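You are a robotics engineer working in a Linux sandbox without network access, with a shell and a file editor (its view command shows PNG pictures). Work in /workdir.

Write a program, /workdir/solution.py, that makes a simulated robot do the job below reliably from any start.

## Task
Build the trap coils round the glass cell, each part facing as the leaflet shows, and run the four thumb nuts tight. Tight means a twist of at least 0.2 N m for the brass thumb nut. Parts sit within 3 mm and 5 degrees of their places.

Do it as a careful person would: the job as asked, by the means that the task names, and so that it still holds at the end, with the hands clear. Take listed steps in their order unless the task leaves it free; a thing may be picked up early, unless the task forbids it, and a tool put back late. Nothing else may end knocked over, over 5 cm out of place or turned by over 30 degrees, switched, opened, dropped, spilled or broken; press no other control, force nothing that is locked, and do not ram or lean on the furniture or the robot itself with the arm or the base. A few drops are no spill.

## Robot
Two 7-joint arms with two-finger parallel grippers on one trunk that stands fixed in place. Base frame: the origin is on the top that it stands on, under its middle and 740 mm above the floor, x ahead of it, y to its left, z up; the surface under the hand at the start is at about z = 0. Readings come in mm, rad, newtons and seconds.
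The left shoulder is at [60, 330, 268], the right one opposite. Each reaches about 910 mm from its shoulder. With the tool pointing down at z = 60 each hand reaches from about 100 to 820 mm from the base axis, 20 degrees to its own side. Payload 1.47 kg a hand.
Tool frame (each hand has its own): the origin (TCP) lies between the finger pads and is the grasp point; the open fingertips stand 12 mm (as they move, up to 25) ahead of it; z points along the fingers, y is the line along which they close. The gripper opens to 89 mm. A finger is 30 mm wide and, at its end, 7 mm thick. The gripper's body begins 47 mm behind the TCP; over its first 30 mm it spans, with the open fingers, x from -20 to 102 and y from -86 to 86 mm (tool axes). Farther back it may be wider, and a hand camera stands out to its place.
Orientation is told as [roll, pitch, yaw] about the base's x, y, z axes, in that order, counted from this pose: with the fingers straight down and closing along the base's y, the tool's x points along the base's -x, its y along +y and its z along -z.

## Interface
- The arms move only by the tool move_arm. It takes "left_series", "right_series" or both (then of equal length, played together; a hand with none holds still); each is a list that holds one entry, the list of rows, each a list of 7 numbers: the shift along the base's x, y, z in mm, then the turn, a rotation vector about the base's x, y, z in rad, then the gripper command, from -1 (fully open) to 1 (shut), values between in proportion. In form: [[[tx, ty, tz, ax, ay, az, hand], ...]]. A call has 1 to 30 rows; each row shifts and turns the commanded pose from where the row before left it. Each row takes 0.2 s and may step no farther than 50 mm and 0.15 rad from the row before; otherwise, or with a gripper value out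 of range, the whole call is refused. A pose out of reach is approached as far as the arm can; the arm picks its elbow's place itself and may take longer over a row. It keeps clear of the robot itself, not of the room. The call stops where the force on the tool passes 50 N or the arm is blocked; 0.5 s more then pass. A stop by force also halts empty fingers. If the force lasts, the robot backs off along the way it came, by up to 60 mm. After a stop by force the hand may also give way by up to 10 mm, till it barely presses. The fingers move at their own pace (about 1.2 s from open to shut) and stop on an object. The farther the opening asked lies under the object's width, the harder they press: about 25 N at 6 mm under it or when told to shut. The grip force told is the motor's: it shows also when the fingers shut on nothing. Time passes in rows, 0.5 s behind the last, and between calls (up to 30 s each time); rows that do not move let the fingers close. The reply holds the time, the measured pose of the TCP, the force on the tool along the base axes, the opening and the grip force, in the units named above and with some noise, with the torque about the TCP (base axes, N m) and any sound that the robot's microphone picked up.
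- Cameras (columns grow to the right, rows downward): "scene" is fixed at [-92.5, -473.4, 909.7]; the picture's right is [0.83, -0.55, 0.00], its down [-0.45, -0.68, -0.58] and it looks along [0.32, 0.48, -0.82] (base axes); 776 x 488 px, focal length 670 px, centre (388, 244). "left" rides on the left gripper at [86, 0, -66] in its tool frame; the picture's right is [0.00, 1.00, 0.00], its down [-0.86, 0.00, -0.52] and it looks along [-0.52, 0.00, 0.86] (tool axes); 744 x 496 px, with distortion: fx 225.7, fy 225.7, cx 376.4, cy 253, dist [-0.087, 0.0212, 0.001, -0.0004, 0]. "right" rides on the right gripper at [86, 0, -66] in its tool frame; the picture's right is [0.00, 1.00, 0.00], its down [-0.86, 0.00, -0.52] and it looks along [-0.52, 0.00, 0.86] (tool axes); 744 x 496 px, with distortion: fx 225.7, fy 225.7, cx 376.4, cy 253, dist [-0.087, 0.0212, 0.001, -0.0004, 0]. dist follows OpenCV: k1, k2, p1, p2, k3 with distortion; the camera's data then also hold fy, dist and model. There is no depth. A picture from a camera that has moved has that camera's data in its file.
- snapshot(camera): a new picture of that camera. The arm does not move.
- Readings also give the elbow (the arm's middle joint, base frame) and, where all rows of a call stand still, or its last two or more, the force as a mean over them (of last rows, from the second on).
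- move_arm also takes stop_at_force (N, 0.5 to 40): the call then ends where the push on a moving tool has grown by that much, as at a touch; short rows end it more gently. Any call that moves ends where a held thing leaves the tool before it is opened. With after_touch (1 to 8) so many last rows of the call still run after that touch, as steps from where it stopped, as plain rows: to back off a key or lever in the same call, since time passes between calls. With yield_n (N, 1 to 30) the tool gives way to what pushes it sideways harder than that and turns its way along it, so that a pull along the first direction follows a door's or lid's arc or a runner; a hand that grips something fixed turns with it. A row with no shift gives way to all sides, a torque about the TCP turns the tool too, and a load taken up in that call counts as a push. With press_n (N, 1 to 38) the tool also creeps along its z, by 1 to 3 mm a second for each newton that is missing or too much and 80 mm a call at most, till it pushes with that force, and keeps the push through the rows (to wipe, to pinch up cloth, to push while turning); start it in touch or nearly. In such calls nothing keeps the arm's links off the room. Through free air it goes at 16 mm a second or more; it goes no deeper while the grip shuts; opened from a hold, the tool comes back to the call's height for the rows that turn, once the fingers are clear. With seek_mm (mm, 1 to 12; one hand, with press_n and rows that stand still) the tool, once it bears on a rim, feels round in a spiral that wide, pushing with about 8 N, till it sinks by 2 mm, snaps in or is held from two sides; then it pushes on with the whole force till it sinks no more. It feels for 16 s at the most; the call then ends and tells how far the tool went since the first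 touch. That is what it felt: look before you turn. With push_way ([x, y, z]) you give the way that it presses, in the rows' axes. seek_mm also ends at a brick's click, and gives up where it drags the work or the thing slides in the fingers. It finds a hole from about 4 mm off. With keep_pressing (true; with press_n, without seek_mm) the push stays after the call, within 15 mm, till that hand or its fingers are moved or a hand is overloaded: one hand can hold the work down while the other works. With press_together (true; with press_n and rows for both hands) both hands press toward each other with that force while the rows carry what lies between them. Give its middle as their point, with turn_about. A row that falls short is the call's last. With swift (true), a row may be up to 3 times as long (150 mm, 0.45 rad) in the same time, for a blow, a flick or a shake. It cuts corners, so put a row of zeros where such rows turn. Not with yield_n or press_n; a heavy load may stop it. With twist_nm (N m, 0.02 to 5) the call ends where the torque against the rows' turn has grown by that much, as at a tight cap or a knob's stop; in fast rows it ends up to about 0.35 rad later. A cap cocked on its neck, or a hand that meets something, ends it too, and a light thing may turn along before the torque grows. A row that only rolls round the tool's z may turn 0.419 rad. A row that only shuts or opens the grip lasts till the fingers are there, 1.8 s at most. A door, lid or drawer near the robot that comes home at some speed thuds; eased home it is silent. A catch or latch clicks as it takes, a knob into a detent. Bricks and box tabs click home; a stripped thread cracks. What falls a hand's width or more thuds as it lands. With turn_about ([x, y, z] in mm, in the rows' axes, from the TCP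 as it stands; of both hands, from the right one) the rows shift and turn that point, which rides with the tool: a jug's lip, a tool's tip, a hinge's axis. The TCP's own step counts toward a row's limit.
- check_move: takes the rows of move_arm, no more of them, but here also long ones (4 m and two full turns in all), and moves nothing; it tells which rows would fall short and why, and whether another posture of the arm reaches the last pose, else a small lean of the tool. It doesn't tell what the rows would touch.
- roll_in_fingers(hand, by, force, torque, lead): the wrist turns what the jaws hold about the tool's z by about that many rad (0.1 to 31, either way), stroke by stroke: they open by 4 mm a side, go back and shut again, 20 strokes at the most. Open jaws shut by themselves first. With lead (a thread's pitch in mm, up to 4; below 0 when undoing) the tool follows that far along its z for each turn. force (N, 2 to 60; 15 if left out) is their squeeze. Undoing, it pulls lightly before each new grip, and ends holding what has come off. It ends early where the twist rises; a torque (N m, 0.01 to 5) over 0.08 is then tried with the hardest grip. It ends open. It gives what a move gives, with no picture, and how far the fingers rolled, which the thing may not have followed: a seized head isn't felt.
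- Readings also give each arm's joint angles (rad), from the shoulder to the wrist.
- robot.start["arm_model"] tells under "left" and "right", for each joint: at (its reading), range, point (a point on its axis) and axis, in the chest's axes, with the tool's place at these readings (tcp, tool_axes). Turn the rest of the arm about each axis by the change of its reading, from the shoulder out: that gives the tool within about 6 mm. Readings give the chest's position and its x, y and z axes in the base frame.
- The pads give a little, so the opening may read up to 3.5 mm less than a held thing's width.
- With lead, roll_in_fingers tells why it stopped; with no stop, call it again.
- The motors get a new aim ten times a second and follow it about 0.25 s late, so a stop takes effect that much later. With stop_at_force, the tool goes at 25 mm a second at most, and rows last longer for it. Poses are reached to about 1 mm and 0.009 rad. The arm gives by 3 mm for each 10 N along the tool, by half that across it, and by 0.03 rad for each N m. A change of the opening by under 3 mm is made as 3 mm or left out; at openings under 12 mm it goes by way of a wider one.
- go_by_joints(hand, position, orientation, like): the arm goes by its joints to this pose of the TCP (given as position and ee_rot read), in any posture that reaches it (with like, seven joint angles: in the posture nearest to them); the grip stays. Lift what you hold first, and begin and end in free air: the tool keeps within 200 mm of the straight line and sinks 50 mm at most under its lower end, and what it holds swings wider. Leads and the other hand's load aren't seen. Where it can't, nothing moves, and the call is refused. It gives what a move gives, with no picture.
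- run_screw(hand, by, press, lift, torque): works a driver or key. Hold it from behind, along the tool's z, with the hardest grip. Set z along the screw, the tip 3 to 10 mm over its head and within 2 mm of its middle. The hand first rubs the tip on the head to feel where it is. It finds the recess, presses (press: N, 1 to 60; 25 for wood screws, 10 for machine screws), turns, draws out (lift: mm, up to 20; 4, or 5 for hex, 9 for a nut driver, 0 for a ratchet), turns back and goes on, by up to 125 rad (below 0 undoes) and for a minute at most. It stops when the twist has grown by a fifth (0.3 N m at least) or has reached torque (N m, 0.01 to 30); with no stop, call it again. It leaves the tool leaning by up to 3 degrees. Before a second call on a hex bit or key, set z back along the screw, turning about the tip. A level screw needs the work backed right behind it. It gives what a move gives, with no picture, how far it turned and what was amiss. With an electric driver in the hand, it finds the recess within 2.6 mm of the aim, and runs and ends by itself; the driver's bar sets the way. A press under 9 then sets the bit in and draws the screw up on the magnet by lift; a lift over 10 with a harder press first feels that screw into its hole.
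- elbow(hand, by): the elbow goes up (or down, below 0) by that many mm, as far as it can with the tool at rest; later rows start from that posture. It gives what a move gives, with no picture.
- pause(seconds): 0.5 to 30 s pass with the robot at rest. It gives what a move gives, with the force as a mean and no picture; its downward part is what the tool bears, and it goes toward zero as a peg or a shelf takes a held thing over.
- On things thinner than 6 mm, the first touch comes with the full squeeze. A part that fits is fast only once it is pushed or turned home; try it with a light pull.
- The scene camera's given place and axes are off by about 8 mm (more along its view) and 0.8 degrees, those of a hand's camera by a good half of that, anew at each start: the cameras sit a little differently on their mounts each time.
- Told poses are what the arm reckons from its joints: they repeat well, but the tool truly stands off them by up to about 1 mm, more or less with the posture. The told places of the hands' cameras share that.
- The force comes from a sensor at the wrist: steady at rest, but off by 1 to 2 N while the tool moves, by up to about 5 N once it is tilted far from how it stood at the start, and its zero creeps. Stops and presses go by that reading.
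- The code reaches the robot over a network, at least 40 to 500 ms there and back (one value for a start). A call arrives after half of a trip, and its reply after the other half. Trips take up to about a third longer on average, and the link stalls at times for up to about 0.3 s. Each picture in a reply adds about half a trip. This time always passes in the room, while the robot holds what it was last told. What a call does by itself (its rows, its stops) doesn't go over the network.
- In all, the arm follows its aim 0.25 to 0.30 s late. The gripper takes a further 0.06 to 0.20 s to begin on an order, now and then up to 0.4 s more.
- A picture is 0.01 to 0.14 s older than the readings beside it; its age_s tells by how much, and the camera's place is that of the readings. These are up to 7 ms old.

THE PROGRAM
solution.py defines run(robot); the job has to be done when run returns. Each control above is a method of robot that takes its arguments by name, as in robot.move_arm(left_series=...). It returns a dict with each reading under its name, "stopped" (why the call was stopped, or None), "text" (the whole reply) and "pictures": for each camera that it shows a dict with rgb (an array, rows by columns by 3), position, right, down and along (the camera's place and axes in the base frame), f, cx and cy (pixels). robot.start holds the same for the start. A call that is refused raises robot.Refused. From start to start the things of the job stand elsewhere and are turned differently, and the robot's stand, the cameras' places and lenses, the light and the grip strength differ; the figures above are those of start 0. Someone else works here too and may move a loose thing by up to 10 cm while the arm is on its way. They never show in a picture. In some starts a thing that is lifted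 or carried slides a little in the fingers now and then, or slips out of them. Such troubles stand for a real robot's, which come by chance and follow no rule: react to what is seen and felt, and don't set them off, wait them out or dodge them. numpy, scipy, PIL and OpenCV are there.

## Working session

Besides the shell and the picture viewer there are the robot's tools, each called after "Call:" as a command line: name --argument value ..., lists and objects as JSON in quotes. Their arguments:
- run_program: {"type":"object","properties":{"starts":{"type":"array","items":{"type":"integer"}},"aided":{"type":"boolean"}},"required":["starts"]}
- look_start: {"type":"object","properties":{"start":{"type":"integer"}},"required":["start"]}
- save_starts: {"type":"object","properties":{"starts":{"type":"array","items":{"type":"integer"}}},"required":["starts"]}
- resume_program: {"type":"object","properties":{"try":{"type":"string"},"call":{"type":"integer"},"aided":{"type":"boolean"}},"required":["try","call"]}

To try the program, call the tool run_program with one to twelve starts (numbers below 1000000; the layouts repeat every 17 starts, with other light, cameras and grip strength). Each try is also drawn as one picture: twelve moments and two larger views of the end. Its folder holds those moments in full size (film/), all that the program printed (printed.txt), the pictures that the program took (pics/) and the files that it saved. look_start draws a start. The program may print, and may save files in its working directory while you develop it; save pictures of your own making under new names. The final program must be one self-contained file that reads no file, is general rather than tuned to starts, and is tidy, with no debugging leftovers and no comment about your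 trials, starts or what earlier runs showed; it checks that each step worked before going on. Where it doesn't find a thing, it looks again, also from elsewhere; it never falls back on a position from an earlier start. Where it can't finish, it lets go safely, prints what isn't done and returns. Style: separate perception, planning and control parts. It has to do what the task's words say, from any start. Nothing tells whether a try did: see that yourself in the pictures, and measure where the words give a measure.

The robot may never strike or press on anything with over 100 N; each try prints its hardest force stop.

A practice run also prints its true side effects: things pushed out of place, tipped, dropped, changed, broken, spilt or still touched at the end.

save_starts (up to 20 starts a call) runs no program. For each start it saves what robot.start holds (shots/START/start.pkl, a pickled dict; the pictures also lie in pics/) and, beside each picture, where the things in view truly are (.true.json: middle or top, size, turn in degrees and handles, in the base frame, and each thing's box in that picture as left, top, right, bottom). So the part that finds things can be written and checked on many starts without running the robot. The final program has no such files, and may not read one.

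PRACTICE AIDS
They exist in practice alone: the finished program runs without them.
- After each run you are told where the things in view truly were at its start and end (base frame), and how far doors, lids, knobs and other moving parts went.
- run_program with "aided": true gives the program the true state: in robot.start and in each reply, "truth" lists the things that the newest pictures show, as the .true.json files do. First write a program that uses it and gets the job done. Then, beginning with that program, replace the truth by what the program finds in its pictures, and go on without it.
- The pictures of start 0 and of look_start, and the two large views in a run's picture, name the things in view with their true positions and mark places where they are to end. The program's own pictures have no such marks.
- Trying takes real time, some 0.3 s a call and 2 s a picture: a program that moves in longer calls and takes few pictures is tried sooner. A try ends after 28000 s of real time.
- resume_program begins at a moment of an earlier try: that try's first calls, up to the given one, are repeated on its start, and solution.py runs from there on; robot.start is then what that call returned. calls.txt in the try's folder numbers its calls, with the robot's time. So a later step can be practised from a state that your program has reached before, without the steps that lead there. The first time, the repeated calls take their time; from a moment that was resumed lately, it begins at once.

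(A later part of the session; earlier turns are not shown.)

```bash
cd /workdir; python3 -c "
import json
for s in range(17):
    seen={}
    for c in ['scene','left','right']:
        for t in json.load(open(f'shots/{s}/pics/000_{c}.true.json'))['things']:
            k=(t['name'],tuple(t['centre']))
            seen.setdefault(k,[t,''])[1]+=c[0]
    print('---',s)
    for k,(t,c) in sorted(seen.items()):
        print('  ',t['name'],t['centre'],t['size'],'yaw',t['yaw'],'tilt',t['tilt'],t['foot_top_z'],c,{a:b for a,b in t.items() if a not in ('name','centre','size','yaw','tilt','foot_top_z','box')} or '')
"
python3 -c "
from PIL import Image
import numpy as np
for k in range(3):
    ims=[Image.open(f'/workdir/shots/{s}/pics/000_scene.png').convert('RGB') for s in range(k*6,min(17,k*6+6))]
    W=Image.new('RGB',(776*2,488*3))
    for i,im in enumerate(ims): W.paste(im,((i%2)*776,(i//2)*488))
    W.save(f'/tmp/m{k}.png')
"
```

```text
--- 0
   black spacer [103.0, -45.0, 29.0] [16.0, 16.0, 58.0] yaw 155.0 tilt 0 [0.0, 58.0] slr 
   black spacer [305.0, -331.0, 29.0] [16.0, 16.0, 58.0] yaw -25.0 tilt 0 [0.0, 58.0] slr 
   black spacer [397.0, -159.0, 29.0] [16.0, 16.0, 58.0] yaw -152.0 tilt 0 [0.0, 58.0] slr 
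   black spacer [400.0, -335.0, 7.0] [16.0, 16.0, 58.0] yaw 179.0 tilt 90 [-3.0, 18.0] slr 
   blue coil [401.0, -70.0, 10.0] [108.0, 99.0, 19.0] yaw 3.0 tilt 0 [0.0, 19.0] slr 
   brass thumb nut [134.0, -88.0, 8.0] [26.0, 26.0, 15.0] yaw 5.0 tilt 0 [0.0, 15.0] slr 
   brass thumb nut [235.0, -305.0, 11.0] [26.0, 26.0, 15.0] yaw -122.0 tilt 43 [-6.0, 27.0] slr 
   brass thumb nut [290.0, -164.0, 8.0] [26.0, 26.0, 15.0] yaw 22.0 tilt 0 [0.0, 15.0] slr 
   brass thumb nut [374.0, -233.0, 16.0] [26.0, 26.0, 15.0] yaw -155.0 tilt 0 [8.0, 23.0] slr 
   coil leaflet [605.0, 113.0, 133.0] [420.0, 193.0, 265.0] yaw -88.0 tilt 0 [0.0, 265.0] slr 
   coil stand [380.0, 109.0, 57.0] [144.0, 174.0, 114.0] yaw -9.0 tilt 0 [0.0, 114.0] slr 
   copper cooling plate [80.0, 182.0, 4.0] [112.0, 99.0, 8.0] yaw 101.0 tilt 0 [0.0, 8.0] slr 
   copper cooling plate [363.0, 339.0, 4.0] [112.0, 99.0, 8.0] yaw 67.0 tilt 0 [0.0, 8.0] slr 
   glass vacuum cell [218.0, 98.0, 22.0] [30.0, 118.0, 44.0] yaw 24.0 tilt 0 [0.0, 44.0] slr 
   peg board [340.0, -245.0, 12.0] [104.0, 210.0, 24.0] yaw -90.0 tilt 0 [0.0, 24.0] slr 
   red coil [269.0, -69.0, 10.0] [108.0, 99.0, 19.0] yaw -95.0 tilt 0 [0.0, 19.0] slr 
--- 1
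   black spacer [140.0, 137.0, 29.0] [16.0, 16.0, 58.0] yaw 70.0 tilt 0 [0.0, 58.0] slr 
   black spacer [223.0, -110.0, 29.0] [16.0, 16.0, 58.0] yaw -95.0 tilt 0 [0.0, 58.0] slr 
   black spacer [464.0, 164.0, 29.0] [16.0, 16.0, 58.0] yaw 2.0 tilt 0 [0.0, 58.0] slr 
   black spacer [624.0, -117.0, 29.0] [16.0, 16.0, 58.0] yaw 55.0 tilt 0 [0.0, 58.0] slr 
   blue coil [415.0, 11.0, 10.0] [108.0, 99.0, 19.0] yaw -90.0 tilt 0 [0.0, 19.0] slr 
   brass thumb nut [173.0, -172.0, 8.0] [26.0, 26.0, 15.0] yaw 135.0 tilt 0 [0.0, 15.0] slr 
   brass thumb nut [359.0, -118.0, 16.0] [26.0, 26.0, 15.0] yaw -56.0 tilt 0 [8.0, 23.0] slr 
   brass thumb nut [542.0, -15.0, 8.0] [26.0, 26.0, 15.0] yaw 99.0 tilt 0 [0.0, 15.0] slr 
   coil leaflet [606.0, 232.0, 133.0] [420.0, 193.0, 265.0] yaw -92.0 tilt 0 [0.0, 265.0] slr 
   coil stand [341.0, 198.0, 57.0] [144.0, 174.0, 114.0] yaw -87.0 tilt 0 [0.0, 114.0] slr 
   copper cooling plate [223.0, 419.0, 4.0] [112.0, 99.0, 8.0] yaw -129.0 tilt 0 [0.0, 8.0] slr 
   copper cooling plate [386.0, 361.0, 4.0] [112.0, 99.0, 8.0] yaw -74.0 tilt 0 [0.0, 8.0] slr 
   glass vacuum cell [365.0, 555.0, 22.0] [30.0, 118.0, 44.0] yaw -5.0 tilt 0 [0.0, 44.0] slr 
   peg board [340.0, -145.0, 12.0] [104.0, 210.0, 24.0] yaw -90.0 tilt 0 [0.0, 24.0] slr 
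   red coil [272.0, 20.0, 10.0] [108.0, 99.0, 19.0] yaw -75.0 tilt 0 [0.0, 19.0] slr 
--- 2
   black spacer [218.0, -307.0, 37.0] [16.0, 16.0, 58.0] yaw -38.0 tilt 0 [8.0, 66.0] slr 
   black spacer [256.0, -427.0, 29.0] [16.0, 16.0, 58.0] yaw 40.0 tilt 0 [0.0, 58.0] slr 
   black spacer [274.0, -423.0, 7.0] [16.0, 16.0, 58.0] yaw 173.0 tilt 90 [-3.0, 18.0] slr 
   black spacer [275.0, -300.0, 37.0] [16.0, 16.0, 58.0] yaw -129.0 tilt 0 [8.0, 66.0] slr 
   blue coil [288.0, -156.0, 10.0] [108.0, 99.0, 19.0] yaw 117.0 tilt 0 [0.0, 19.0] slr 
   brass thumb nut [396.0, -244.0, 8.0] [26.0, 26.0, 15.0] yaw 141.0 tilt 0 [0.0, 15.0] slr 
   brass thumb nut [430.0, -481.0, 8.0] [26.0, 26.0, 15.0] yaw 179.0 tilt 0 [0.0, 15.0] slr 
   brass thumb nut [496.0, -240.0, 8.0] [26.0, 26.0, 15.0] yaw 120.0 tilt 0 [0.0, 15.0] slr 
   brass thumb nut [602.0, -390.0, 8.0] [26.0, 26.0, 15.0] yaw -51.0 tilt 0 [0.0, 15.0] slr 
   coil leaflet [577.0, 42.0, 133.0] [420.0, 193.0, 265.0] yaw -88.0 tilt 0 [0.0, 265.0] slr 
   coil stand [298.0, 18.0, 57.0] [144.0, 174.0, 114.0] yaw -85.0 tilt 0 [0.0, 114.0] slr 
   copper cooling plate [241.0, 238.0, 4.0] [112.0, 99.0, 8.0] yaw -69.0 tilt 0 [0.0, 8.0] slr 
   copper cooling plate [387.0, 177.0, 4.0] [112.0, 99.0, 8.0] yaw -83.0 tilt 0 [0.0, 8.0] slr 
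   glass vacuum cell [358.0, 368.0, 22.0] [30.0, 118.0, 44.0] yaw -165.0 tilt 0 [0.0, 44.0] slr 
   peg board [247.0, -325.0, 12.0] [104.0, 210.0, 24.0] yaw -100.0 tilt 0 [0.0, 24.0] slr 
   red coil [100.0, -133.0, 10.0] [108.0, 99.0, 19.0] yaw -40.0 tilt 0 [0.0, 19.0] slr 
--- 3
   black spacer [205.0, -484.0, 29.0] [16.0, 16.0, 58.0] yaw -118.0 tilt 0 [0.0, 58.0] slr 
   black spacer [309.0, -560.0, 37.0] [16.0, 16.0, 58.0] yaw 159.0 tilt 0 [8.0, 66.0] slr 
   black spacer [412.0, -640.0, 29.0] [16.0, 16.0, 58.0] yaw -58.0 tilt 0 [0.0, 58.0] slr 
   black spacer [485.0, -613.0, 29.0] [16.0, 16.0, 58.0] yaw 20.0 tilt 0 [0.0, 58.0] slr 
   blue coil [438.0, -399.0, 10.0] [108.0, 99.0, 19.0] yaw 173.0 tilt 0 [0.0, 19.0] slr 
   brass thumb nut [135.0, -622.0, 8.0] [26.0, 26.0, 15.0] yaw -39.0 tilt 0 [0.0, 15.0] slr 
   brass thumb nut [164.0, -299.0, 8.0] [26.0, 26.0, 15.0] yaw -54.0 tilt 0 [0.0, 15.0] slr 
   brass thumb nut [383.0, -503.0, 16.0] [26.0, 26.0, 15.0] yaw 16.0 tilt 0 [8.0, 23.0] slr 
   brass thumb nut [559.0, -492.0, 8.0] [26.0, 26.0, 15.0] yaw 136.0 tilt 0 [0.0, 15.0] slr 
   coil leaflet [619.0, -210.0, 133.0] [420.0, 193.0, 265.0] yaw -90.0 tilt 0 [0.0, 265.0] slr 
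   coil stand [380.0, -225.0, 57.0] [144.0, 174.0, 114.0] yaw -106.0 tilt 0 [0.0, 114.0] slr 
   copper cooling plate [156.0, -126.0, 4.0] [112.0, 99.0, 8.0] yaw 140.0 tilt 0 [0.0, 8.0] slr 
   copper cooling plate [526.0, 112.0, 4.0] [112.0, 99.0, 8.0] yaw -129.0 tilt 0 [0.0, 8.0] slr 
   glass vacuum cell [219.0, 40.0, 22.0] [30.0, 118.0, 44.0] yaw 42.0 tilt 0 [0.0, 44.0] slr 
   red coil [275.0, -389.0, 10.0] [108.0, 99.0, 19.0] yaw -90.0 tilt 0 [0.0, 19.0] slr 
--- 4
   black spacer [184.0, -172.0, 29.0] [16.0, 16.0, 58.0] yaw -98.0 tilt 0 [0.0, 58.0] slr 
   black spacer [250.0, -334.0, 29.0] [16.0, 16.0, 58.0] yaw -23.0 tilt 0 [0.0, 58.0] slr 
   black spacer [399.0, -294.0, 37.0] [16.0, 16.0, 58.0] yaw -158.0 tilt 0 [8.0, 66.0] slr 
   black spacer [448.0, -351.0, 29.0] [16.0, 16.0, 58.0] yaw 1.0 tilt 0 [0.0, 58.0] slr 
   blue coil [430.0, -77.0, 10.0] [108.0, 99.0, 19.0] yaw -134.0 tilt 0 [0.0, 19.0] slr 
   brass thumb nut [128.0, -227.0, 8.0] [26.0, 26.0, 15.0] yaw -53.0 tilt 0 [0.0, 15.0] slr 
   brass thumb nut [185.0, 74.0, 8.0] [26.0, 26.0, 15.0] yaw -90.0 tilt 0 [0.0, 15.0] slr 
   brass thumb nut [238.0, -203.0, 8.0] [26.0, 26.0, 15.0] yaw -78.0 tilt 0 [0.0, 15.0] slr 
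   brass thumb nut [415.0, -225.0, 16.0] [26.0, 26.0, 15.0] yaw -13.0 tilt 0 [8.0, 23.0] slr 
   coil leaflet [619.0, 90.0, 133.0] [420.0, 193.0, 265.0] yaw -90.0 tilt 0 [0.0, 265.0] slr 
   coil stand [385.0, 97.0, 57.0] [144.0, 174.0, 114.0] yaw -90.0 tilt 0 [0.0, 114.0] slr 
   copper cooling plate [228.0, 279.0, 4.0] [112.0, 99.0, 8.0] yaw 11.0 tilt 0 [0.0, 8.0] slr 
   copper cooling plate [405.0, 345.0, 4.0] [112.0, 99.0, 8.0] yaw -92.0 tilt 0 [0.0, 8.0] slr 
   glass vacuum cell [248.0, 458.0, 22.0] [30.0, 118.0, 44.0] yaw 83.0 tilt 0 [0.0, 44.0] slr 
   peg board [390.0, -243.0, 12.0] [104.0, 210.0, 24.0] yaw -94.0 tilt 0 [0.0, 24.0] slr 
   red coil [276.0, -92.0, 10.0] [108.0, 99.0, 19.0] yaw -75.0 tilt 0 [0.0, 19.0] slr 
--- 5
   black spacer [167.0, -492.0, 29.0] [16.0, 16.0, 58.0] yaw 139.0 tilt 0 [0.0, 58.0] slr 
   black spacer [178.0, -237.0, 29.0] [16.0, 16.0, 58.0] yaw 103.0 tilt 0 [0.0, 58.0] slr 
   black spacer [245.0, -491.0, 37.0] [16.0, 16.0, 58.0] yaw -11.0 tilt 0 [8.0, 66.0] slr 
   black spacer [502.0, -375.0, 29.0] [16.0, 16.0, 58.0] yaw 147.0 tilt 0 [0.0, 58.0] slr 
   blue coil [435.0, -276.0, 10.0] [108.0, 99.0, 19.0] yaw -63.0 tilt 0 [0.0, 19.0] slr 
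   brass thumb nut [136.0, -432.0, 8.0] [26.0, 26.0, 15.0] yaw 48.0 tilt 0 [0.0, 15.0] slr 
   brass thumb nut [378.0, -529.0, 8.0] [26.0, 26.0, 15.0] yaw -85.0 tilt 0 [0.0, 15.0] slr 
   brass thumb nut [399.0, -382.0, 9.0] [26.0, 26.0, 15.0] yaw -97.0 tilt 10 [-1.0, 19.0] slr 
   brass thumb nut [552.0, -421.0, 8.0] [26.0, 26.0, 15.0] yaw -157.0 tilt 0 [0.0, 15.0] slr 
   coil leaflet [619.0, -110.0, 133.0] [420.0, 193.0, 265.0] yaw -90.0 tilt 0 [0.0, 265.0] slr 
   coil stand [321.0, -72.0, 57.0] [144.0, 174.0, 114.0] yaw -174.0 tilt 0 [0.0, 114.0] slr 
   copper cooling plate [142.0, -18.0, 4.0] [112.0, 99.0, 8.0] yaw 58.0 tilt 0 [0.0, 8.0] slr 
   copper cooling plate [313.0, 130.0, 4.0] [112.0, 99.0, 8.0] yaw -91.0 tilt 0 [0.0, 8.0] slr 
   glass vacuum cell [430.0, 190.0, 22.0] [30.0, 118.0, 44.0] yaw 35.0 tilt 0 [0.0, 44.0] slr 
   peg board [340.0, -445.0, 12.0] [104.0, 210.0, 24.0] yaw -90.0 tilt 0 [0.0, 24.0] slr 
   red coil [292.0, -291.0, 10.0] [108.0, 99.0, 19.0] yaw -89.0 tilt 0 [0.0, 19.0] slr 
--- 6
   black spacer [120.0, -159.0, 29.0] [16.0, 16.0, 58.0] yaw -179.0 tilt 0 [0.0, 58.0] slr 
   black spacer [382.0, -162.0, 29.0] [16.0, 16.0, 58.0] yaw 142.0 tilt 0 [0.0, 58.0] slr 
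   black spacer [477.0, 59.0, 29.0] [16.0, 16.0, 58.0] yaw -10.0 tilt 0 [0.0, 58.0] slr 
   black spacer [514.0, -201.0, 29.0] [16.0, 16.0, 58.0] yaw 21.0 tilt 0 [0.0, 58.0] slr 
   blue coil [368.0, -65.0, 10.0] [108.0, 99.0, 19.0] yaw -88.0 tilt 0 [0.0, 19.0] slr 
   brass thumb nut [170.0, 134.0, 8.0] [26.0, 26.0, 15.0] yaw -129.0 tilt 0 [0.0, 15.0] slr 
   brass thumb nut [195.0, -290.0, 8.0] [26.0, 26.0, 15.0] yaw 28.0 tilt 0 [0.0, 15.0] slr 
   brass thumb nut [443.0, -166.0, 8.0] [26.0, 26.0, 15.0] yaw 136.0 tilt 0 [0.0, 15.0] slr 
   brass thumb nut [453.0, -243.0, 11.0] [26.0, 26.0, 15.0] yaw -33.0 tilt 44 [-6.0, 28.0] slr 
   coil leaflet [619.0, 90.0, 133.0] [420.0, 193.0, 265.0] yaw -90.0 tilt 0 [0.0, 265.0] slr 
   coil stand [333.0, 114.0, 57.0] [144.0, 174.0, 114.0] yaw -85.0 tilt 0 [0.0, 114.0] slr 
   copper cooling plate [239.0, 319.0, 4.0] [112.0, 99.0, 8.0] yaw -53.0 tilt 0 [0.0, 8.0] slr 
   copper cooling plate [418.0, 300.0, 4.0] [112.0, 99.0, 8.0] yaw 33.0 tilt 0 [0.0, 8.0] slr 
   glass vacuum cell [369.0, 473.0, 22.0] [30.0, 118.0, 44.0] yaw 87.0 tilt 0 [0.0, 44.0] slr 
   peg board [340.0, -245.0, 12.0] [104.0, 210.0, 24.0] yaw -90.0 tilt 0 [0.0, 24.0] slr 
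   red coil [219.0, -85.0, 10.0] [108.0, 99.0, 19.0] yaw 11.0 tilt 0 [0.0, 19.0] slr 
--- 7
   black spacer [251.0, -167.0, 37.0] [16.0, 16.0, 58.0] yaw -141.0 tilt 0 [8.0, 66.0] slr 
   black spacer [350.0, -189.0, 37.0] [16.0, 16.0, 58.0] yaw -94.0 tilt 0 [8.0, 66.0] slr 
   black spacer [418.0, -295.0, 29.0] [16.0, 16.0, 58.0] yaw 59.0 tilt 0 [0.0, 58.0] slr 
   black spacer [471.0, -126.0, 29.0] [16.0, 16.0, 58.0] yaw -149.0 tilt 0 [0.0, 58.0] slr 
   blue coil [364.0, -17.0, 10.0] [108.0, 99.0, 19.0] yaw 172.0 tilt 0 [0.0, 19.0] slr 
   brass thumb nut [249.0, -102.0, 8.0] [26.0, 26.0, 15.0] yaw -15.0 tilt 0 [0.0, 15.0] slr 
   brass thumb nut [322.0, -115.0, 8.0] [26.0, 26.0, 15.0] yaw 46.0 tilt 0 [0.0, 15.0] slr 
   brass thumb nut [407.0, 145.0, 8.0] [26.0, 26.0, 15.0] yaw 174.0 tilt 0 [0.0, 15.0] slr 
   brass thumb nut [533.0, -150.0, 8.0] [26.0, 26.0, 15.0] yaw -68.0 tilt 0 [0.0, 15.0] slr 
   coil leaflet [556.0, 171.0, 133.0] [420.0, 193.0, 265.0] yaw -90.0 tilt 0 [0.0, 265.0] slr 
   coil stand [276.0, 140.0, 57.0] [144.0, 174.0, 114.0] yaw -90.0 tilt 0 [0.0, 114.0] slr 
   copper cooling plate [234.0, 481.0, 4.0] [112.0, 99.0, 8.0] yaw 125.0 tilt 0 [0.0, 8.0] slr 
   copper cooling plate [342.0, 314.0, 4.0] [112.0, 99.0, 8.0] yaw 29.0 tilt 0 [0.0, 8.0] slr 
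   glass vacuum cell [125.0, 200.0, 22.0] [30.0, 118.0, 44.0] yaw 168.0 tilt 0 [0.0, 44.0] slr 
   peg board [290.0, -195.0, 12.0] [104.0, 210.0, 24.0] yaw -90.0 tilt 0 [0.0, 24.0] slr 
   red coil [217.0, -9.0, 10.0] [108.0, 99.0, 19.0] yaw -96.0 tilt 0 [0.0, 19.0] slr 
--- 8
   black spacer [158.0, -496.0, 29.0] [16.0, 16.0, 58.0] yaw -162.0 tilt 0 [0.0, 58.0] slr 
   black spacer [275.0, -360.0, 29.0] [16.0, 16.0, 58.0] yaw -79.0 tilt 0 [0.0, 58.0] slr 
   black spacer [483.0, -177.0, 29.0] [16.0, 16.0, 58.0] yaw 84.0 tilt 0 [0.0, 58.0] slr 
   black spacer [594.0, -375.0, 29.0] [16.0, 16.0, 58.0] yaw 108.0 tilt 0 [0.0, 58.0] slr 
   blue coil [405.0, -275.0, 10.0] [108.0, 99.0, 19.0] yaw 98.0 tilt 0 [0.0, 19.0] slr 
   brass thumb nut [169.0, -220.0, 8.0] [26.0, 26.0, 15.0] yaw 1.0 tilt 0 [0.0, 15.0] slr 
   brass thumb nut [296.0, -434.0, 16.0] [26.0, 26.0, 15.0] yaw 52.0 tilt 0 [8.0, 23.0] slr 
   brass thumb nut [388.0, -379.0, 8.0] [26.0, 26.0, 15.0] yaw -89.0 tilt 0 [0.0, 15.0] slr 
   coil leaflet [619.0, -110.0, 133.0] [420.0, 193.0, 265.0] yaw -90.0 tilt 0 [0.0, 265.0] slr 
   coil stand [326.0, -110.0, 57.0] [144.0, 174.0, 114.0] yaw -90.0 tilt 0 [0.0, 114.0] slr 
   copper cooling plate [161.0, -60.0, 4.0] [112.0, 99.0, 8.0] yaw -79.0 tilt 0 [0.0, 8.0] slr 
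   copper cooling plate [381.0, 82.0, 4.0] [112.0, 99.0, 8.0] yaw 56.0 tilt 0 [0.0, 8.0] slr 
   glass vacuum cell [331.0, 335.0, 22.0] [30.0, 118.0, 44.0] yaw 132.0 tilt 0 [0.0, 44.0] slr 
   peg board [352.0, -475.0, 12.0] [104.0, 210.0, 24.0] yaw -104.0 tilt 0 [0.0, 24.0] slr 
   red coil [263.0, -264.0, 10.0] [108.0, 99.0, 19.0] yaw -86.0 tilt 0 [0.0, 19.0] slr 
--- 9
   black spacer [156.0, -312.0, 29.0] [16.0, 16.0, 58.0] yaw 71.0 tilt 0 [0.0, 58.0] slr 
   black spacer [290.0, -361.0, 29.0] [16.0, 16.0, 58.0] yaw -92.0 tilt 0 [0.0, 58.0] slr 
   black spacer [400.0, -233.0, 37.0] [16.0, 16.0, 58.0] yaw -167.0 tilt 0 [8.0, 66.0] slr 
   black spacer [506.0, -218.0, 29.0] [16.0, 16.0, 58.0] yaw -51.0 tilt 0 [0.0, 58.0] slr 
   blue coil [397.0, -110.0, 10.0] [108.0, 99.0, 19.0] yaw -27.0 tilt 0 [0.0, 19.0] slr 
   brass thumb nut [91.0, -163.0, 8.0] [26.0, 26.0, 15.0] yaw -21.0 tilt 0 [0.0, 15.0] slr 
   brass thumb nut [331.0, -332.0, 8.0] [26.0, 26.0, 15.0] yaw 168.0 tilt 0 [0.0, 15.0] slr 
   brass thumb nut [442.0, -388.0, 8.0] [26.0, 26.0, 15.0] yaw 67.0 tilt 0 [0.0, 15.0] slr 
   brass thumb nut [566.0, -261.0, 8.0] [26.0, 26.0, 15.0] yaw -5.0 tilt 0 [0.0, 15.0] slr 
   coil leaflet [617.0, 116.0, 133.0] [420.0, 193.0, 265.0] yaw -90.0 tilt 0 [0.0, 265.0] slr 
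   coil stand [389.0, 89.0, 57.0] [144.0, 174.0, 114.0] yaw -58.0 tilt 0 [0.0, 114.0] slr 
   copper cooling plate [155.0, 227.0, 4.0] [112.0, 99.0, 8.0] yaw 7.0 tilt 0 [0.0, 8.0] slr 
   copper cooling plate [420.0, 302.0, 4.0] [112.0, 99.0, 8.0] yaw -78.0 tilt 0 [0.0, 8.0] slr 
   glass vacuum cell [241.0, 453.0, 22.0] [30.0, 118.0, 44.0] yaw 98.0 tilt 0 [0.0, 44.0] slr 
   peg board [340.0, -245.0, 12.0] [104.0, 210.0, 24.0] yaw -90.0 tilt 0 [0.0, 24.0] slr 
   red coil [134.0, 5.0, 10.0] [108.0, 99.0, 19.0] yaw -169.0 tilt 0 [0.0, 19.0] slr 
--- 10
   black spacer [59.0, -110.0, 29.0] [16.0, 16.0, 58.0] yaw -52.0 tilt 0 [0.0, 58.0] slr 
   black spacer [132.0, -405.0, 29.0] [16.0, 16.0, 58.0] yaw 54.0 tilt 0 [0.0, 58.0] slr 
   black spacer [433.0, -341.0, 37.0] [16.0, 16.0, 58.0] yaw 75.0 tilt 0 [8.0, 66.0] slr 
   black spacer [464.0, -459.0, 29.0] [16.0, 16.0, 58.0] yaw 46.0 tilt 0 [0.0, 58.0] slr 
   blue coil [419.0, -188.0, 10.0] [108.0, 99.0, 19.0] yaw -88.0 tilt 0 [0.0, 19.0] slr 
   brass thumb nut [327.0, -502.0, 8.0] [26.0, 26.0, 15.0] yaw 168.0 tilt 0 [0.0, 15.0] slr 
   brass thumb nut [410.0, -461.0, 8.0] [26.0, 26.0, 15.0] yaw 106.0 tilt 0 [0.0, 15.0] slr 
   brass thumb nut [496.0, -364.0, 8.0] [26.0, 26.0, 15.0] yaw -100.0 tilt 0 [0.0, 15.0] slr 
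   brass thumb nut [597.0, -278.0, 8.0] [26.0, 26.0, 15.0] yaw -6.0 tilt 0 [0.0, 15.0] slr 
   coil leaflet [619.0, -10.0, 133.0] [420.0, 193.0, 265.0] yaw -90.0 tilt 0 [0.0, 265.0] slr 
   coil stand [345.0, -18.0, 57.0] [144.0, 174.0, 114.0] yaw -106.0 tilt 0 [0.0, 114.0] slr 
   copper cooling plate [279.0, 200.0, 4.0] [112.0, 99.0, 8.0] yaw -2.0 tilt 0 [0.0, 8.0] slr 
   copper cooling plate [435.0, 214.0, 4.0] [112.0, 99.0, 8.0] yaw -75.0 tilt 0 [0.0, 8.0] slr 
   glass vacuum cell [120.0, 74.0, 22.0] [30.0, 118.0, 44.0] yaw -1.0 tilt 0 [0.0, 44.0] slr 
   peg board [340.0, -345.0, 12.0] [104.0, 210.0, 24.0] yaw -90.0 tilt 0 [0.0, 24.0] slr 
   red coil [274.0, -211.0, 10.0] [108.0, 99.0, 19.0] yaw -102.0 tilt 0 [0.0, 19.0] slr 
--- 11
   black spacer [485.0, -66.0, 29.0] [16.0, 16.0, 58.0] yaw -98.0 tilt 0 [0.0, 58.0] slr 
   black spacer [565.0, -315.0, 29.0] [16.0, 16.0, 58.0] yaw 37.0 tilt 0 [0.0, 58.0] slr 
   black spacer [600.0, -178.0, 29.0] [16.0, 16.0, 58.0] yaw 31.0 tilt 0 [0.0, 58.0] slr 
   blue coil [343.0, -104.0, 10.0] [108.0, 99.0, 19.0] yaw -111.0 tilt 0 [0.0, 19.0] slr 
   brass thumb nut [265.0, -372.0, 8.0] [26.0, 26.0, 15.0] yaw 65.0 tilt 0 [0.0, 15.0] slr 
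   brass thumb nut [283.0, -240.0, 16.0] [26.0, 26.0, 15.0] yaw 96.0 tilt 0 [8.0, 23.0] slr 
   brass thumb nut [434.0, -359.0, 8.0] [26.0, 26.0, 15.0] yaw 75.0 tilt 0 [0.0, 15.0] slr 
   brass thumb nut [469.0, -139.0, 8.0] [26.0, 26.0, 15.0] yaw 78.0 tilt 0 [0.0, 15.0] slr 
   coil leaflet [619.0, 90.0, 133.0] [420.0, 193.0, 265.0] yaw -90.0 tilt 0 [0.0, 265.0] slr 
   coil stand [359.0, 90.0, 57.0] [144.0, 174.0, 114.0] yaw -76.0 tilt 0 [0.0, 114.0] slr 
   copper cooling plate [70.0, 153.0, 4.0] [112.0, 99.0, 8.0] yaw -43.0 tilt 0 [0.0, 8.0] slr 
   copper cooling plate [464.0, 401.0, 4.0] [112.0, 99.0, 8.0] yaw -125.0 tilt 0 [0.0, 8.0] slr 
   glass vacuum cell [227.0, 350.0, 22.0] [30.0, 118.0, 44.0] yaw 168.0 tilt 0 [0.0, 44.0] slr 
   peg board [340.0, -245.0, 12.0] [104.0, 210.0, 24.0] yaw -90.0 tilt 0 [0.0, 24.0] slr 
   red coil [183.0, -78.0, 10.0] [108.0, 99.0, 19.0] yaw 14.0 tilt 0 [0.0, 19.0] slr 
--- 12
   black spacer [218.0, -302.0, 29.0] [16.0, 16.0, 58.0] yaw -128.0 tilt 0 [0.0, 58.0] slr 
   black spacer [345.0, -328.0, 29.0] [16.0, 16.0, 58.0] yaw -148.0 tilt 0 [0.0, 58.0] slr 
   black spacer [376.0, -37.0, 29.0] [16.0, 16.0, 58.0] yaw 102.0 tilt 0 [0.0, 58.0] slr 
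   black spacer [459.0, -355.0, 29.0] [16.0, 16.0, 58.0] yaw 35.0 tilt 0 [0.0, 58.0] slr 
   blue coil [187.0, 54.0, 10.0] [108.0, 99.0, 19.0] yaw 6.0 tilt 0 [0.0, 19.0] slr 
   brass thumb nut [293.0, -162.0, 11.0] [26.0, 26.0, 15.0] yaw 145.0 tilt 50 [-7.0, 30.0] slr 
   brass thumb nut [309.0, -380.0, 8.0] [26.0, 26.0, 15.0] yaw 150.0 tilt 0 [0.0, 15.0] slr 
   brass thumb nut [344.0, -174.0, 16.0] [26.0, 26.0, 15.0] yaw 92.0 tilt 0 [8.0, 23.0] slr 
   brass thumb nut [562.0, -217.0, 8.0] [26.0, 26.0, 15.0] yaw -3.0 tilt 0 [0.0, 15.0] slr 
   coil leaflet [614.0, 50.0, 133.0] [420.0, 193.0, 265.0] yaw -90.0 tilt 0 [0.0, 265.0] slr 
   coil stand [362.0, 108.0, 57.0] [144.0, 174.0, 114.0] yaw -178.0 tilt 0 [0.0, 114.0] slr 
   copper cooling plate [157.0, 195.0, 4.0] [112.0, 99.0, 8.0] yaw -89.0 tilt 0 [0.0, 8.0] slr 
   copper cooling plate [406.0, 423.0, 4.0] [112.0, 99.0, 8.0] yaw 119.0 tilt 0 [0.0, 8.0] slr 
   glass vacuum cell [202.0, 404.0, 22.0] [30.0, 118.0, 44.0] yaw 20.0 tilt 0 [0.0, 44.0] slr 
   peg board [372.0, -217.0, 12.0] [104.0, 210.0, 24.0] yaw -87.0 tilt 0 [0.0, 24.0] slr 
   red coil [240.0, -71.0, 10.0] [108.0, 99.0, 19.0] yaw 91.0 tilt 0 [0.0, 19.0] slr 
--- 13
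   black spacer [204.0, -252.0, 29.0] [16.0, 16.0, 58.0] yaw 29.0 tilt 0 [0.0, 58.0] slr 
   black spacer [252.0, -313.0, 37.0] [16.0, 16.0, 58.0] yaw 24.0 tilt 0 [8.0, 66.0] slr 
   black spacer [331.0, -239.0, 37.0] [16.0, 16.0, 58.0] yaw -27.0 tilt 0 [8.0, 66.0] slr 
   black spacer [487.0, -293.0, 7.0] [16.0, 16.0, 58.0] yaw 85.0 tilt 90 [-3.0, 18.0] slr 
   blue coil [419.0, -108.0, 10.0] [108.0, 99.0, 19.0] yaw -19.0 tilt 0 [0.0, 19.0] slr 
   brass thumb nut [187.0, 51.0, 8.0] [26.0, 26.0, 15.0] yaw 113.0 tilt 0 [0.0, 15.0] slr 
   brass thumb nut [270.0, -243.0, 16.0] [26.0, 26.0, 15.0] yaw -137.0 tilt 0 [8.0, 23.0] slr 
   brass thumb nut [321.0, -277.0, 16.0] [26.0, 26.0, 15.0] yaw 99.0 tilt 0 [8.0, 23.0] slr 
   coil leaflet [619.0, 90.0, 133.0] [420.0, 193.0, 265.0] yaw -90.0 tilt 0 [0.0, 265.0] slr 
   coil stand [413.0, 90.0, 57.0] [144.0, 174.0, 114.0] yaw 166.0 tilt 0 [0.0, 114.0] slr 
   copper cooling plate [219.0, 198.0, 4.0] [112.0, 99.0, 8.0] yaw -20.0 tilt 0 [0.0, 8.0] slr 
   copper cooling plate [370.0, 279.0, 4.0] [112.0, 99.0, 8.0] yaw 173.0 tilt 0 [0.0, 8.0] slr 
   glass vacuum cell [393.0, 408.0, 22.0] [30.0, 118.0, 44.0] yaw 44.0 tilt 0 [0.0, 44.0] slr 
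   peg board [352.0, -281.0, 12.0] [104.0, 210.0, 24.0] yaw -89.0 tilt 0 [0.0, 24.0] slr 
   red coil [275.0, -89.0, 10.0] [108.0, 99.0, 19.0] yaw -90.0 tilt 0 [0.0, 19.0] slr 
--- 14
   black spacer [192.0, -198.0, 29.0] [16.0, 16.0, 58.0] yaw 145.0 tilt 0 [0.0, 58.0] slr 
   black spacer [224.0, -471.0, 37.0] [16.0, 16.0, 58.0] yaw 16.0 tilt 0 [8.0, 66.0] slr 
   black spacer [364.0, -431.0, 37.0] [16.0, 16.0, 58.0] yaw -170.0 tilt 0 [8.0, 66.0] slr 
   black spacer [462.0, -419.0, 29.0] [16.0, 16.0, 58.0] yaw 173.0 tilt 0 [0.0, 58.0] slr 
   blue coil [421.0, -321.0, 10.0] [108.0, 99.0, 19.0] yaw 179.0 tilt 0 [0.0, 19.0] slr 
   brass thumb nut [124.0, -435.0, 8.0] [26.0, 26.0, 15.0] yaw -156.0 tilt 0 [0.0, 15.0] slr 
   brass thumb nut [226.0, -43.0, 8.0] [26.0, 26.0, 15.0] yaw -102.0 tilt 0 [0.0, 15.0] slr 
   brass thumb nut [423.0, -229.0, 8.0] [26.0, 26.0, 15.0] yaw -136.0 tilt 0 [0.0, 15.0] slr 
   brass thumb nut [519.0, -500.0, 8.0] [26.0, 26.0, 15.0] yaw -118.0 tilt 0 [0.0, 15.0] slr 
   coil leaflet [596.0, -95.0, 133.0] [420.0, 193.0, 265.0] yaw -92.0 tilt 0 [0.0, 265.0] slr 
   coil stand [345.0, -91.0, 57.0] [144.0, 174.0, 114.0] yaw -179.0 tilt 0 [0.0, 114.0] slr 
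   copper cooling plate [142.0, 69.0, 4.0] [112.0, 99.0, 8.0] yaw 85.0 tilt 0 [0.0, 8.0] slr 
   copper cooling plate [425.0, 80.0, 4.0] [112.0, 99.0, 8.0] yaw -90.0 tilt 0 [0.0, 8.0] slr 
   glass vacuum cell [373.0, 268.0, 22.0] [30.0, 118.0, 44.0] yaw 26.0 tilt 0 [0.0, 44.0] slr 
   peg board [312.0, -440.0, 12.0] [104.0, 210.0, 24.0] yaw -91.0 tilt 0 [0.0, 24.0] slr 
   red coil [287.0, -310.0, 10.0] [108.0, 99.0, 19.0] yaw -85.0 tilt 0 [0.0, 19.0] slr 
--- 15
   black spacer [366.0, -171.0, 37.0] [16.0, 16.0, 58.0] yaw 178.0 tilt 0 [8.0, 66.0] slr 
   black spacer [389.0, -278.0, 29.0] [16.0, 16.0, 58.0] yaw 14.0 tilt 0 [0.0, 58.0] slr 
   black spacer [471.0, -97.0, 29.0] [16.0, 16.0, 58.0] yaw 2.0 tilt 0 [0.0, 58.0] slr 
   blue coil [428.0, -7.0, 10.0] [108.0, 99.0, 19.0] yaw -107.0 tilt 0 [0.0, 19.0] slr 
   brass thumb nut [170.0, -130.0, 8.0] [26.0, 26.0, 15.0] yaw -65.0 tilt 0 [0.0, 15.0] slr 
   brass thumb nut [511.0, -186.0, 8.0] [26.0, 26.0, 15.0] yaw -35.0 tilt 0 [0.0, 15.0] slr 
   brass thumb nut [625.0, -130.0, 8.0] [26.0, 26.0, 15.0] yaw -5.0 tilt 0 [0.0, 15.0] slr 
   coil leaflet [619.0, 190.0, 133.0] [420.0, 193.0, 265.0] yaw -90.0 tilt 0 [0.0, 265.0] slr 
   coil stand [217.0, 194.0, 57.0] [144.0, 174.0, 114.0] yaw 1.0 tilt 0 [0.0, 114.0] slr 
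   copper cooling plate [272.0, 404.0, 4.0] [112.0, 99.0, 8.0] yaw -38.0 tilt 0 [0.0, 8.0] slr 
   copper cooling plate [417.0, 343.0, 4.0] [112.0, 99.0, 8.0] yaw -85.0 tilt 0 [0.0, 8.0] slr 
   glass vacuum cell [232.0, 567.0, 22.0] [30.0, 118.0, 44.0] yaw 117.0 tilt 0 [0.0, 44.0] slr 
   peg board [340.0, -145.0, 12.0] [104.0, 210.0, 24.0] yaw -90.0 tilt 0 [0.0, 24.0] slr 
   red coil [286.0, 8.0, 10.0] [108.0, 99.0, 19.0] yaw -82.0 tilt 0 [0.0, 19.0] slr 
--- 16
   black spacer [-10.0, -237.0, 29.0] [16.0, 16.0, 58.0] yaw -29.0 tilt 0 [0.0, 58.0] slr 
   black spacer [66.0, -143.0, 29.0] [16.0, 16.0, 58.0] yaw -87.0 tilt 0 [0.0, 58.0] slr 
   black spacer [274.0, -232.0, 29.0] [16.0, 16.0, 58.0] yaw -33.0 tilt 0 [0.0, 58.0] slr 
   black spacer [438.0, -332.0, 29.0] [16.0, 16.0, 58.0] yaw -35.0 tilt 0 [0.0, 58.0] slr 
   blue coil [317.0, -147.0, 10.0] [108.0, 99.0, 19.0] yaw 93.0 tilt 0 [0.0, 19.0] slr 
   brass thumb nut [5.0, -189.0, 8.0] [26.0, 26.0, 15.0] yaw 110.0 tilt 0 [0.0, 15.0] slr 
   brass thumb nut [120.0, 59.0, 8.0] [26.0, 26.0, 15.0] yaw 152.0 tilt 0 [0.0, 15.0] slr 
   brass thumb nut [278.0, -388.0, 16.0] [26.0, 26.0, 15.0] yaw 69.0 tilt 0 [8.0, 23.0] slr 
   brass thumb nut [358.0, -329.0, 8.0] [26.0, 26.0, 15.0] yaw -138.0 tilt 0 [0.0, 15.0] slr 
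   coil leaflet [519.0, 40.0, 133.0] [420.0, 193.0, 265.0] yaw -90.0 tilt 0 [0.0, 265.0] slr 
   coil stand [252.0, 36.0, 57.0] [144.0, 174.0, 114.0] yaw -94.0 tilt 0 [0.0, 114.0] slr 
   copper cooling plate [285.0, 263.0, 4.0] [112.0, 99.0, 8.0] yaw -174.0 tilt 0 [0.0, 8.0] slr 
   copper cooling plate [428.0, 340.0, 4.0] [112.0, 99.0, 8.0] yaw -79.0 tilt 0 [0.0, 8.0] slr 
   glass vacuum cell [387.0, 42.0, 22.0] [30.0, 118.0, 44.0] yaw 178.0 tilt 0 [0.0, 44.0] slr 
   peg board [236.0, -338.0, 12.0] [104.0, 210.0, 24.0] yaw -90.0 tilt 0 [0.0, 24.0] slr 
   red coil [171.0, -129.0, 10.0] [108.0, 99.0, 19.0] yaw -89.0 tilt 0 [0.0, 19.0] slr 
```

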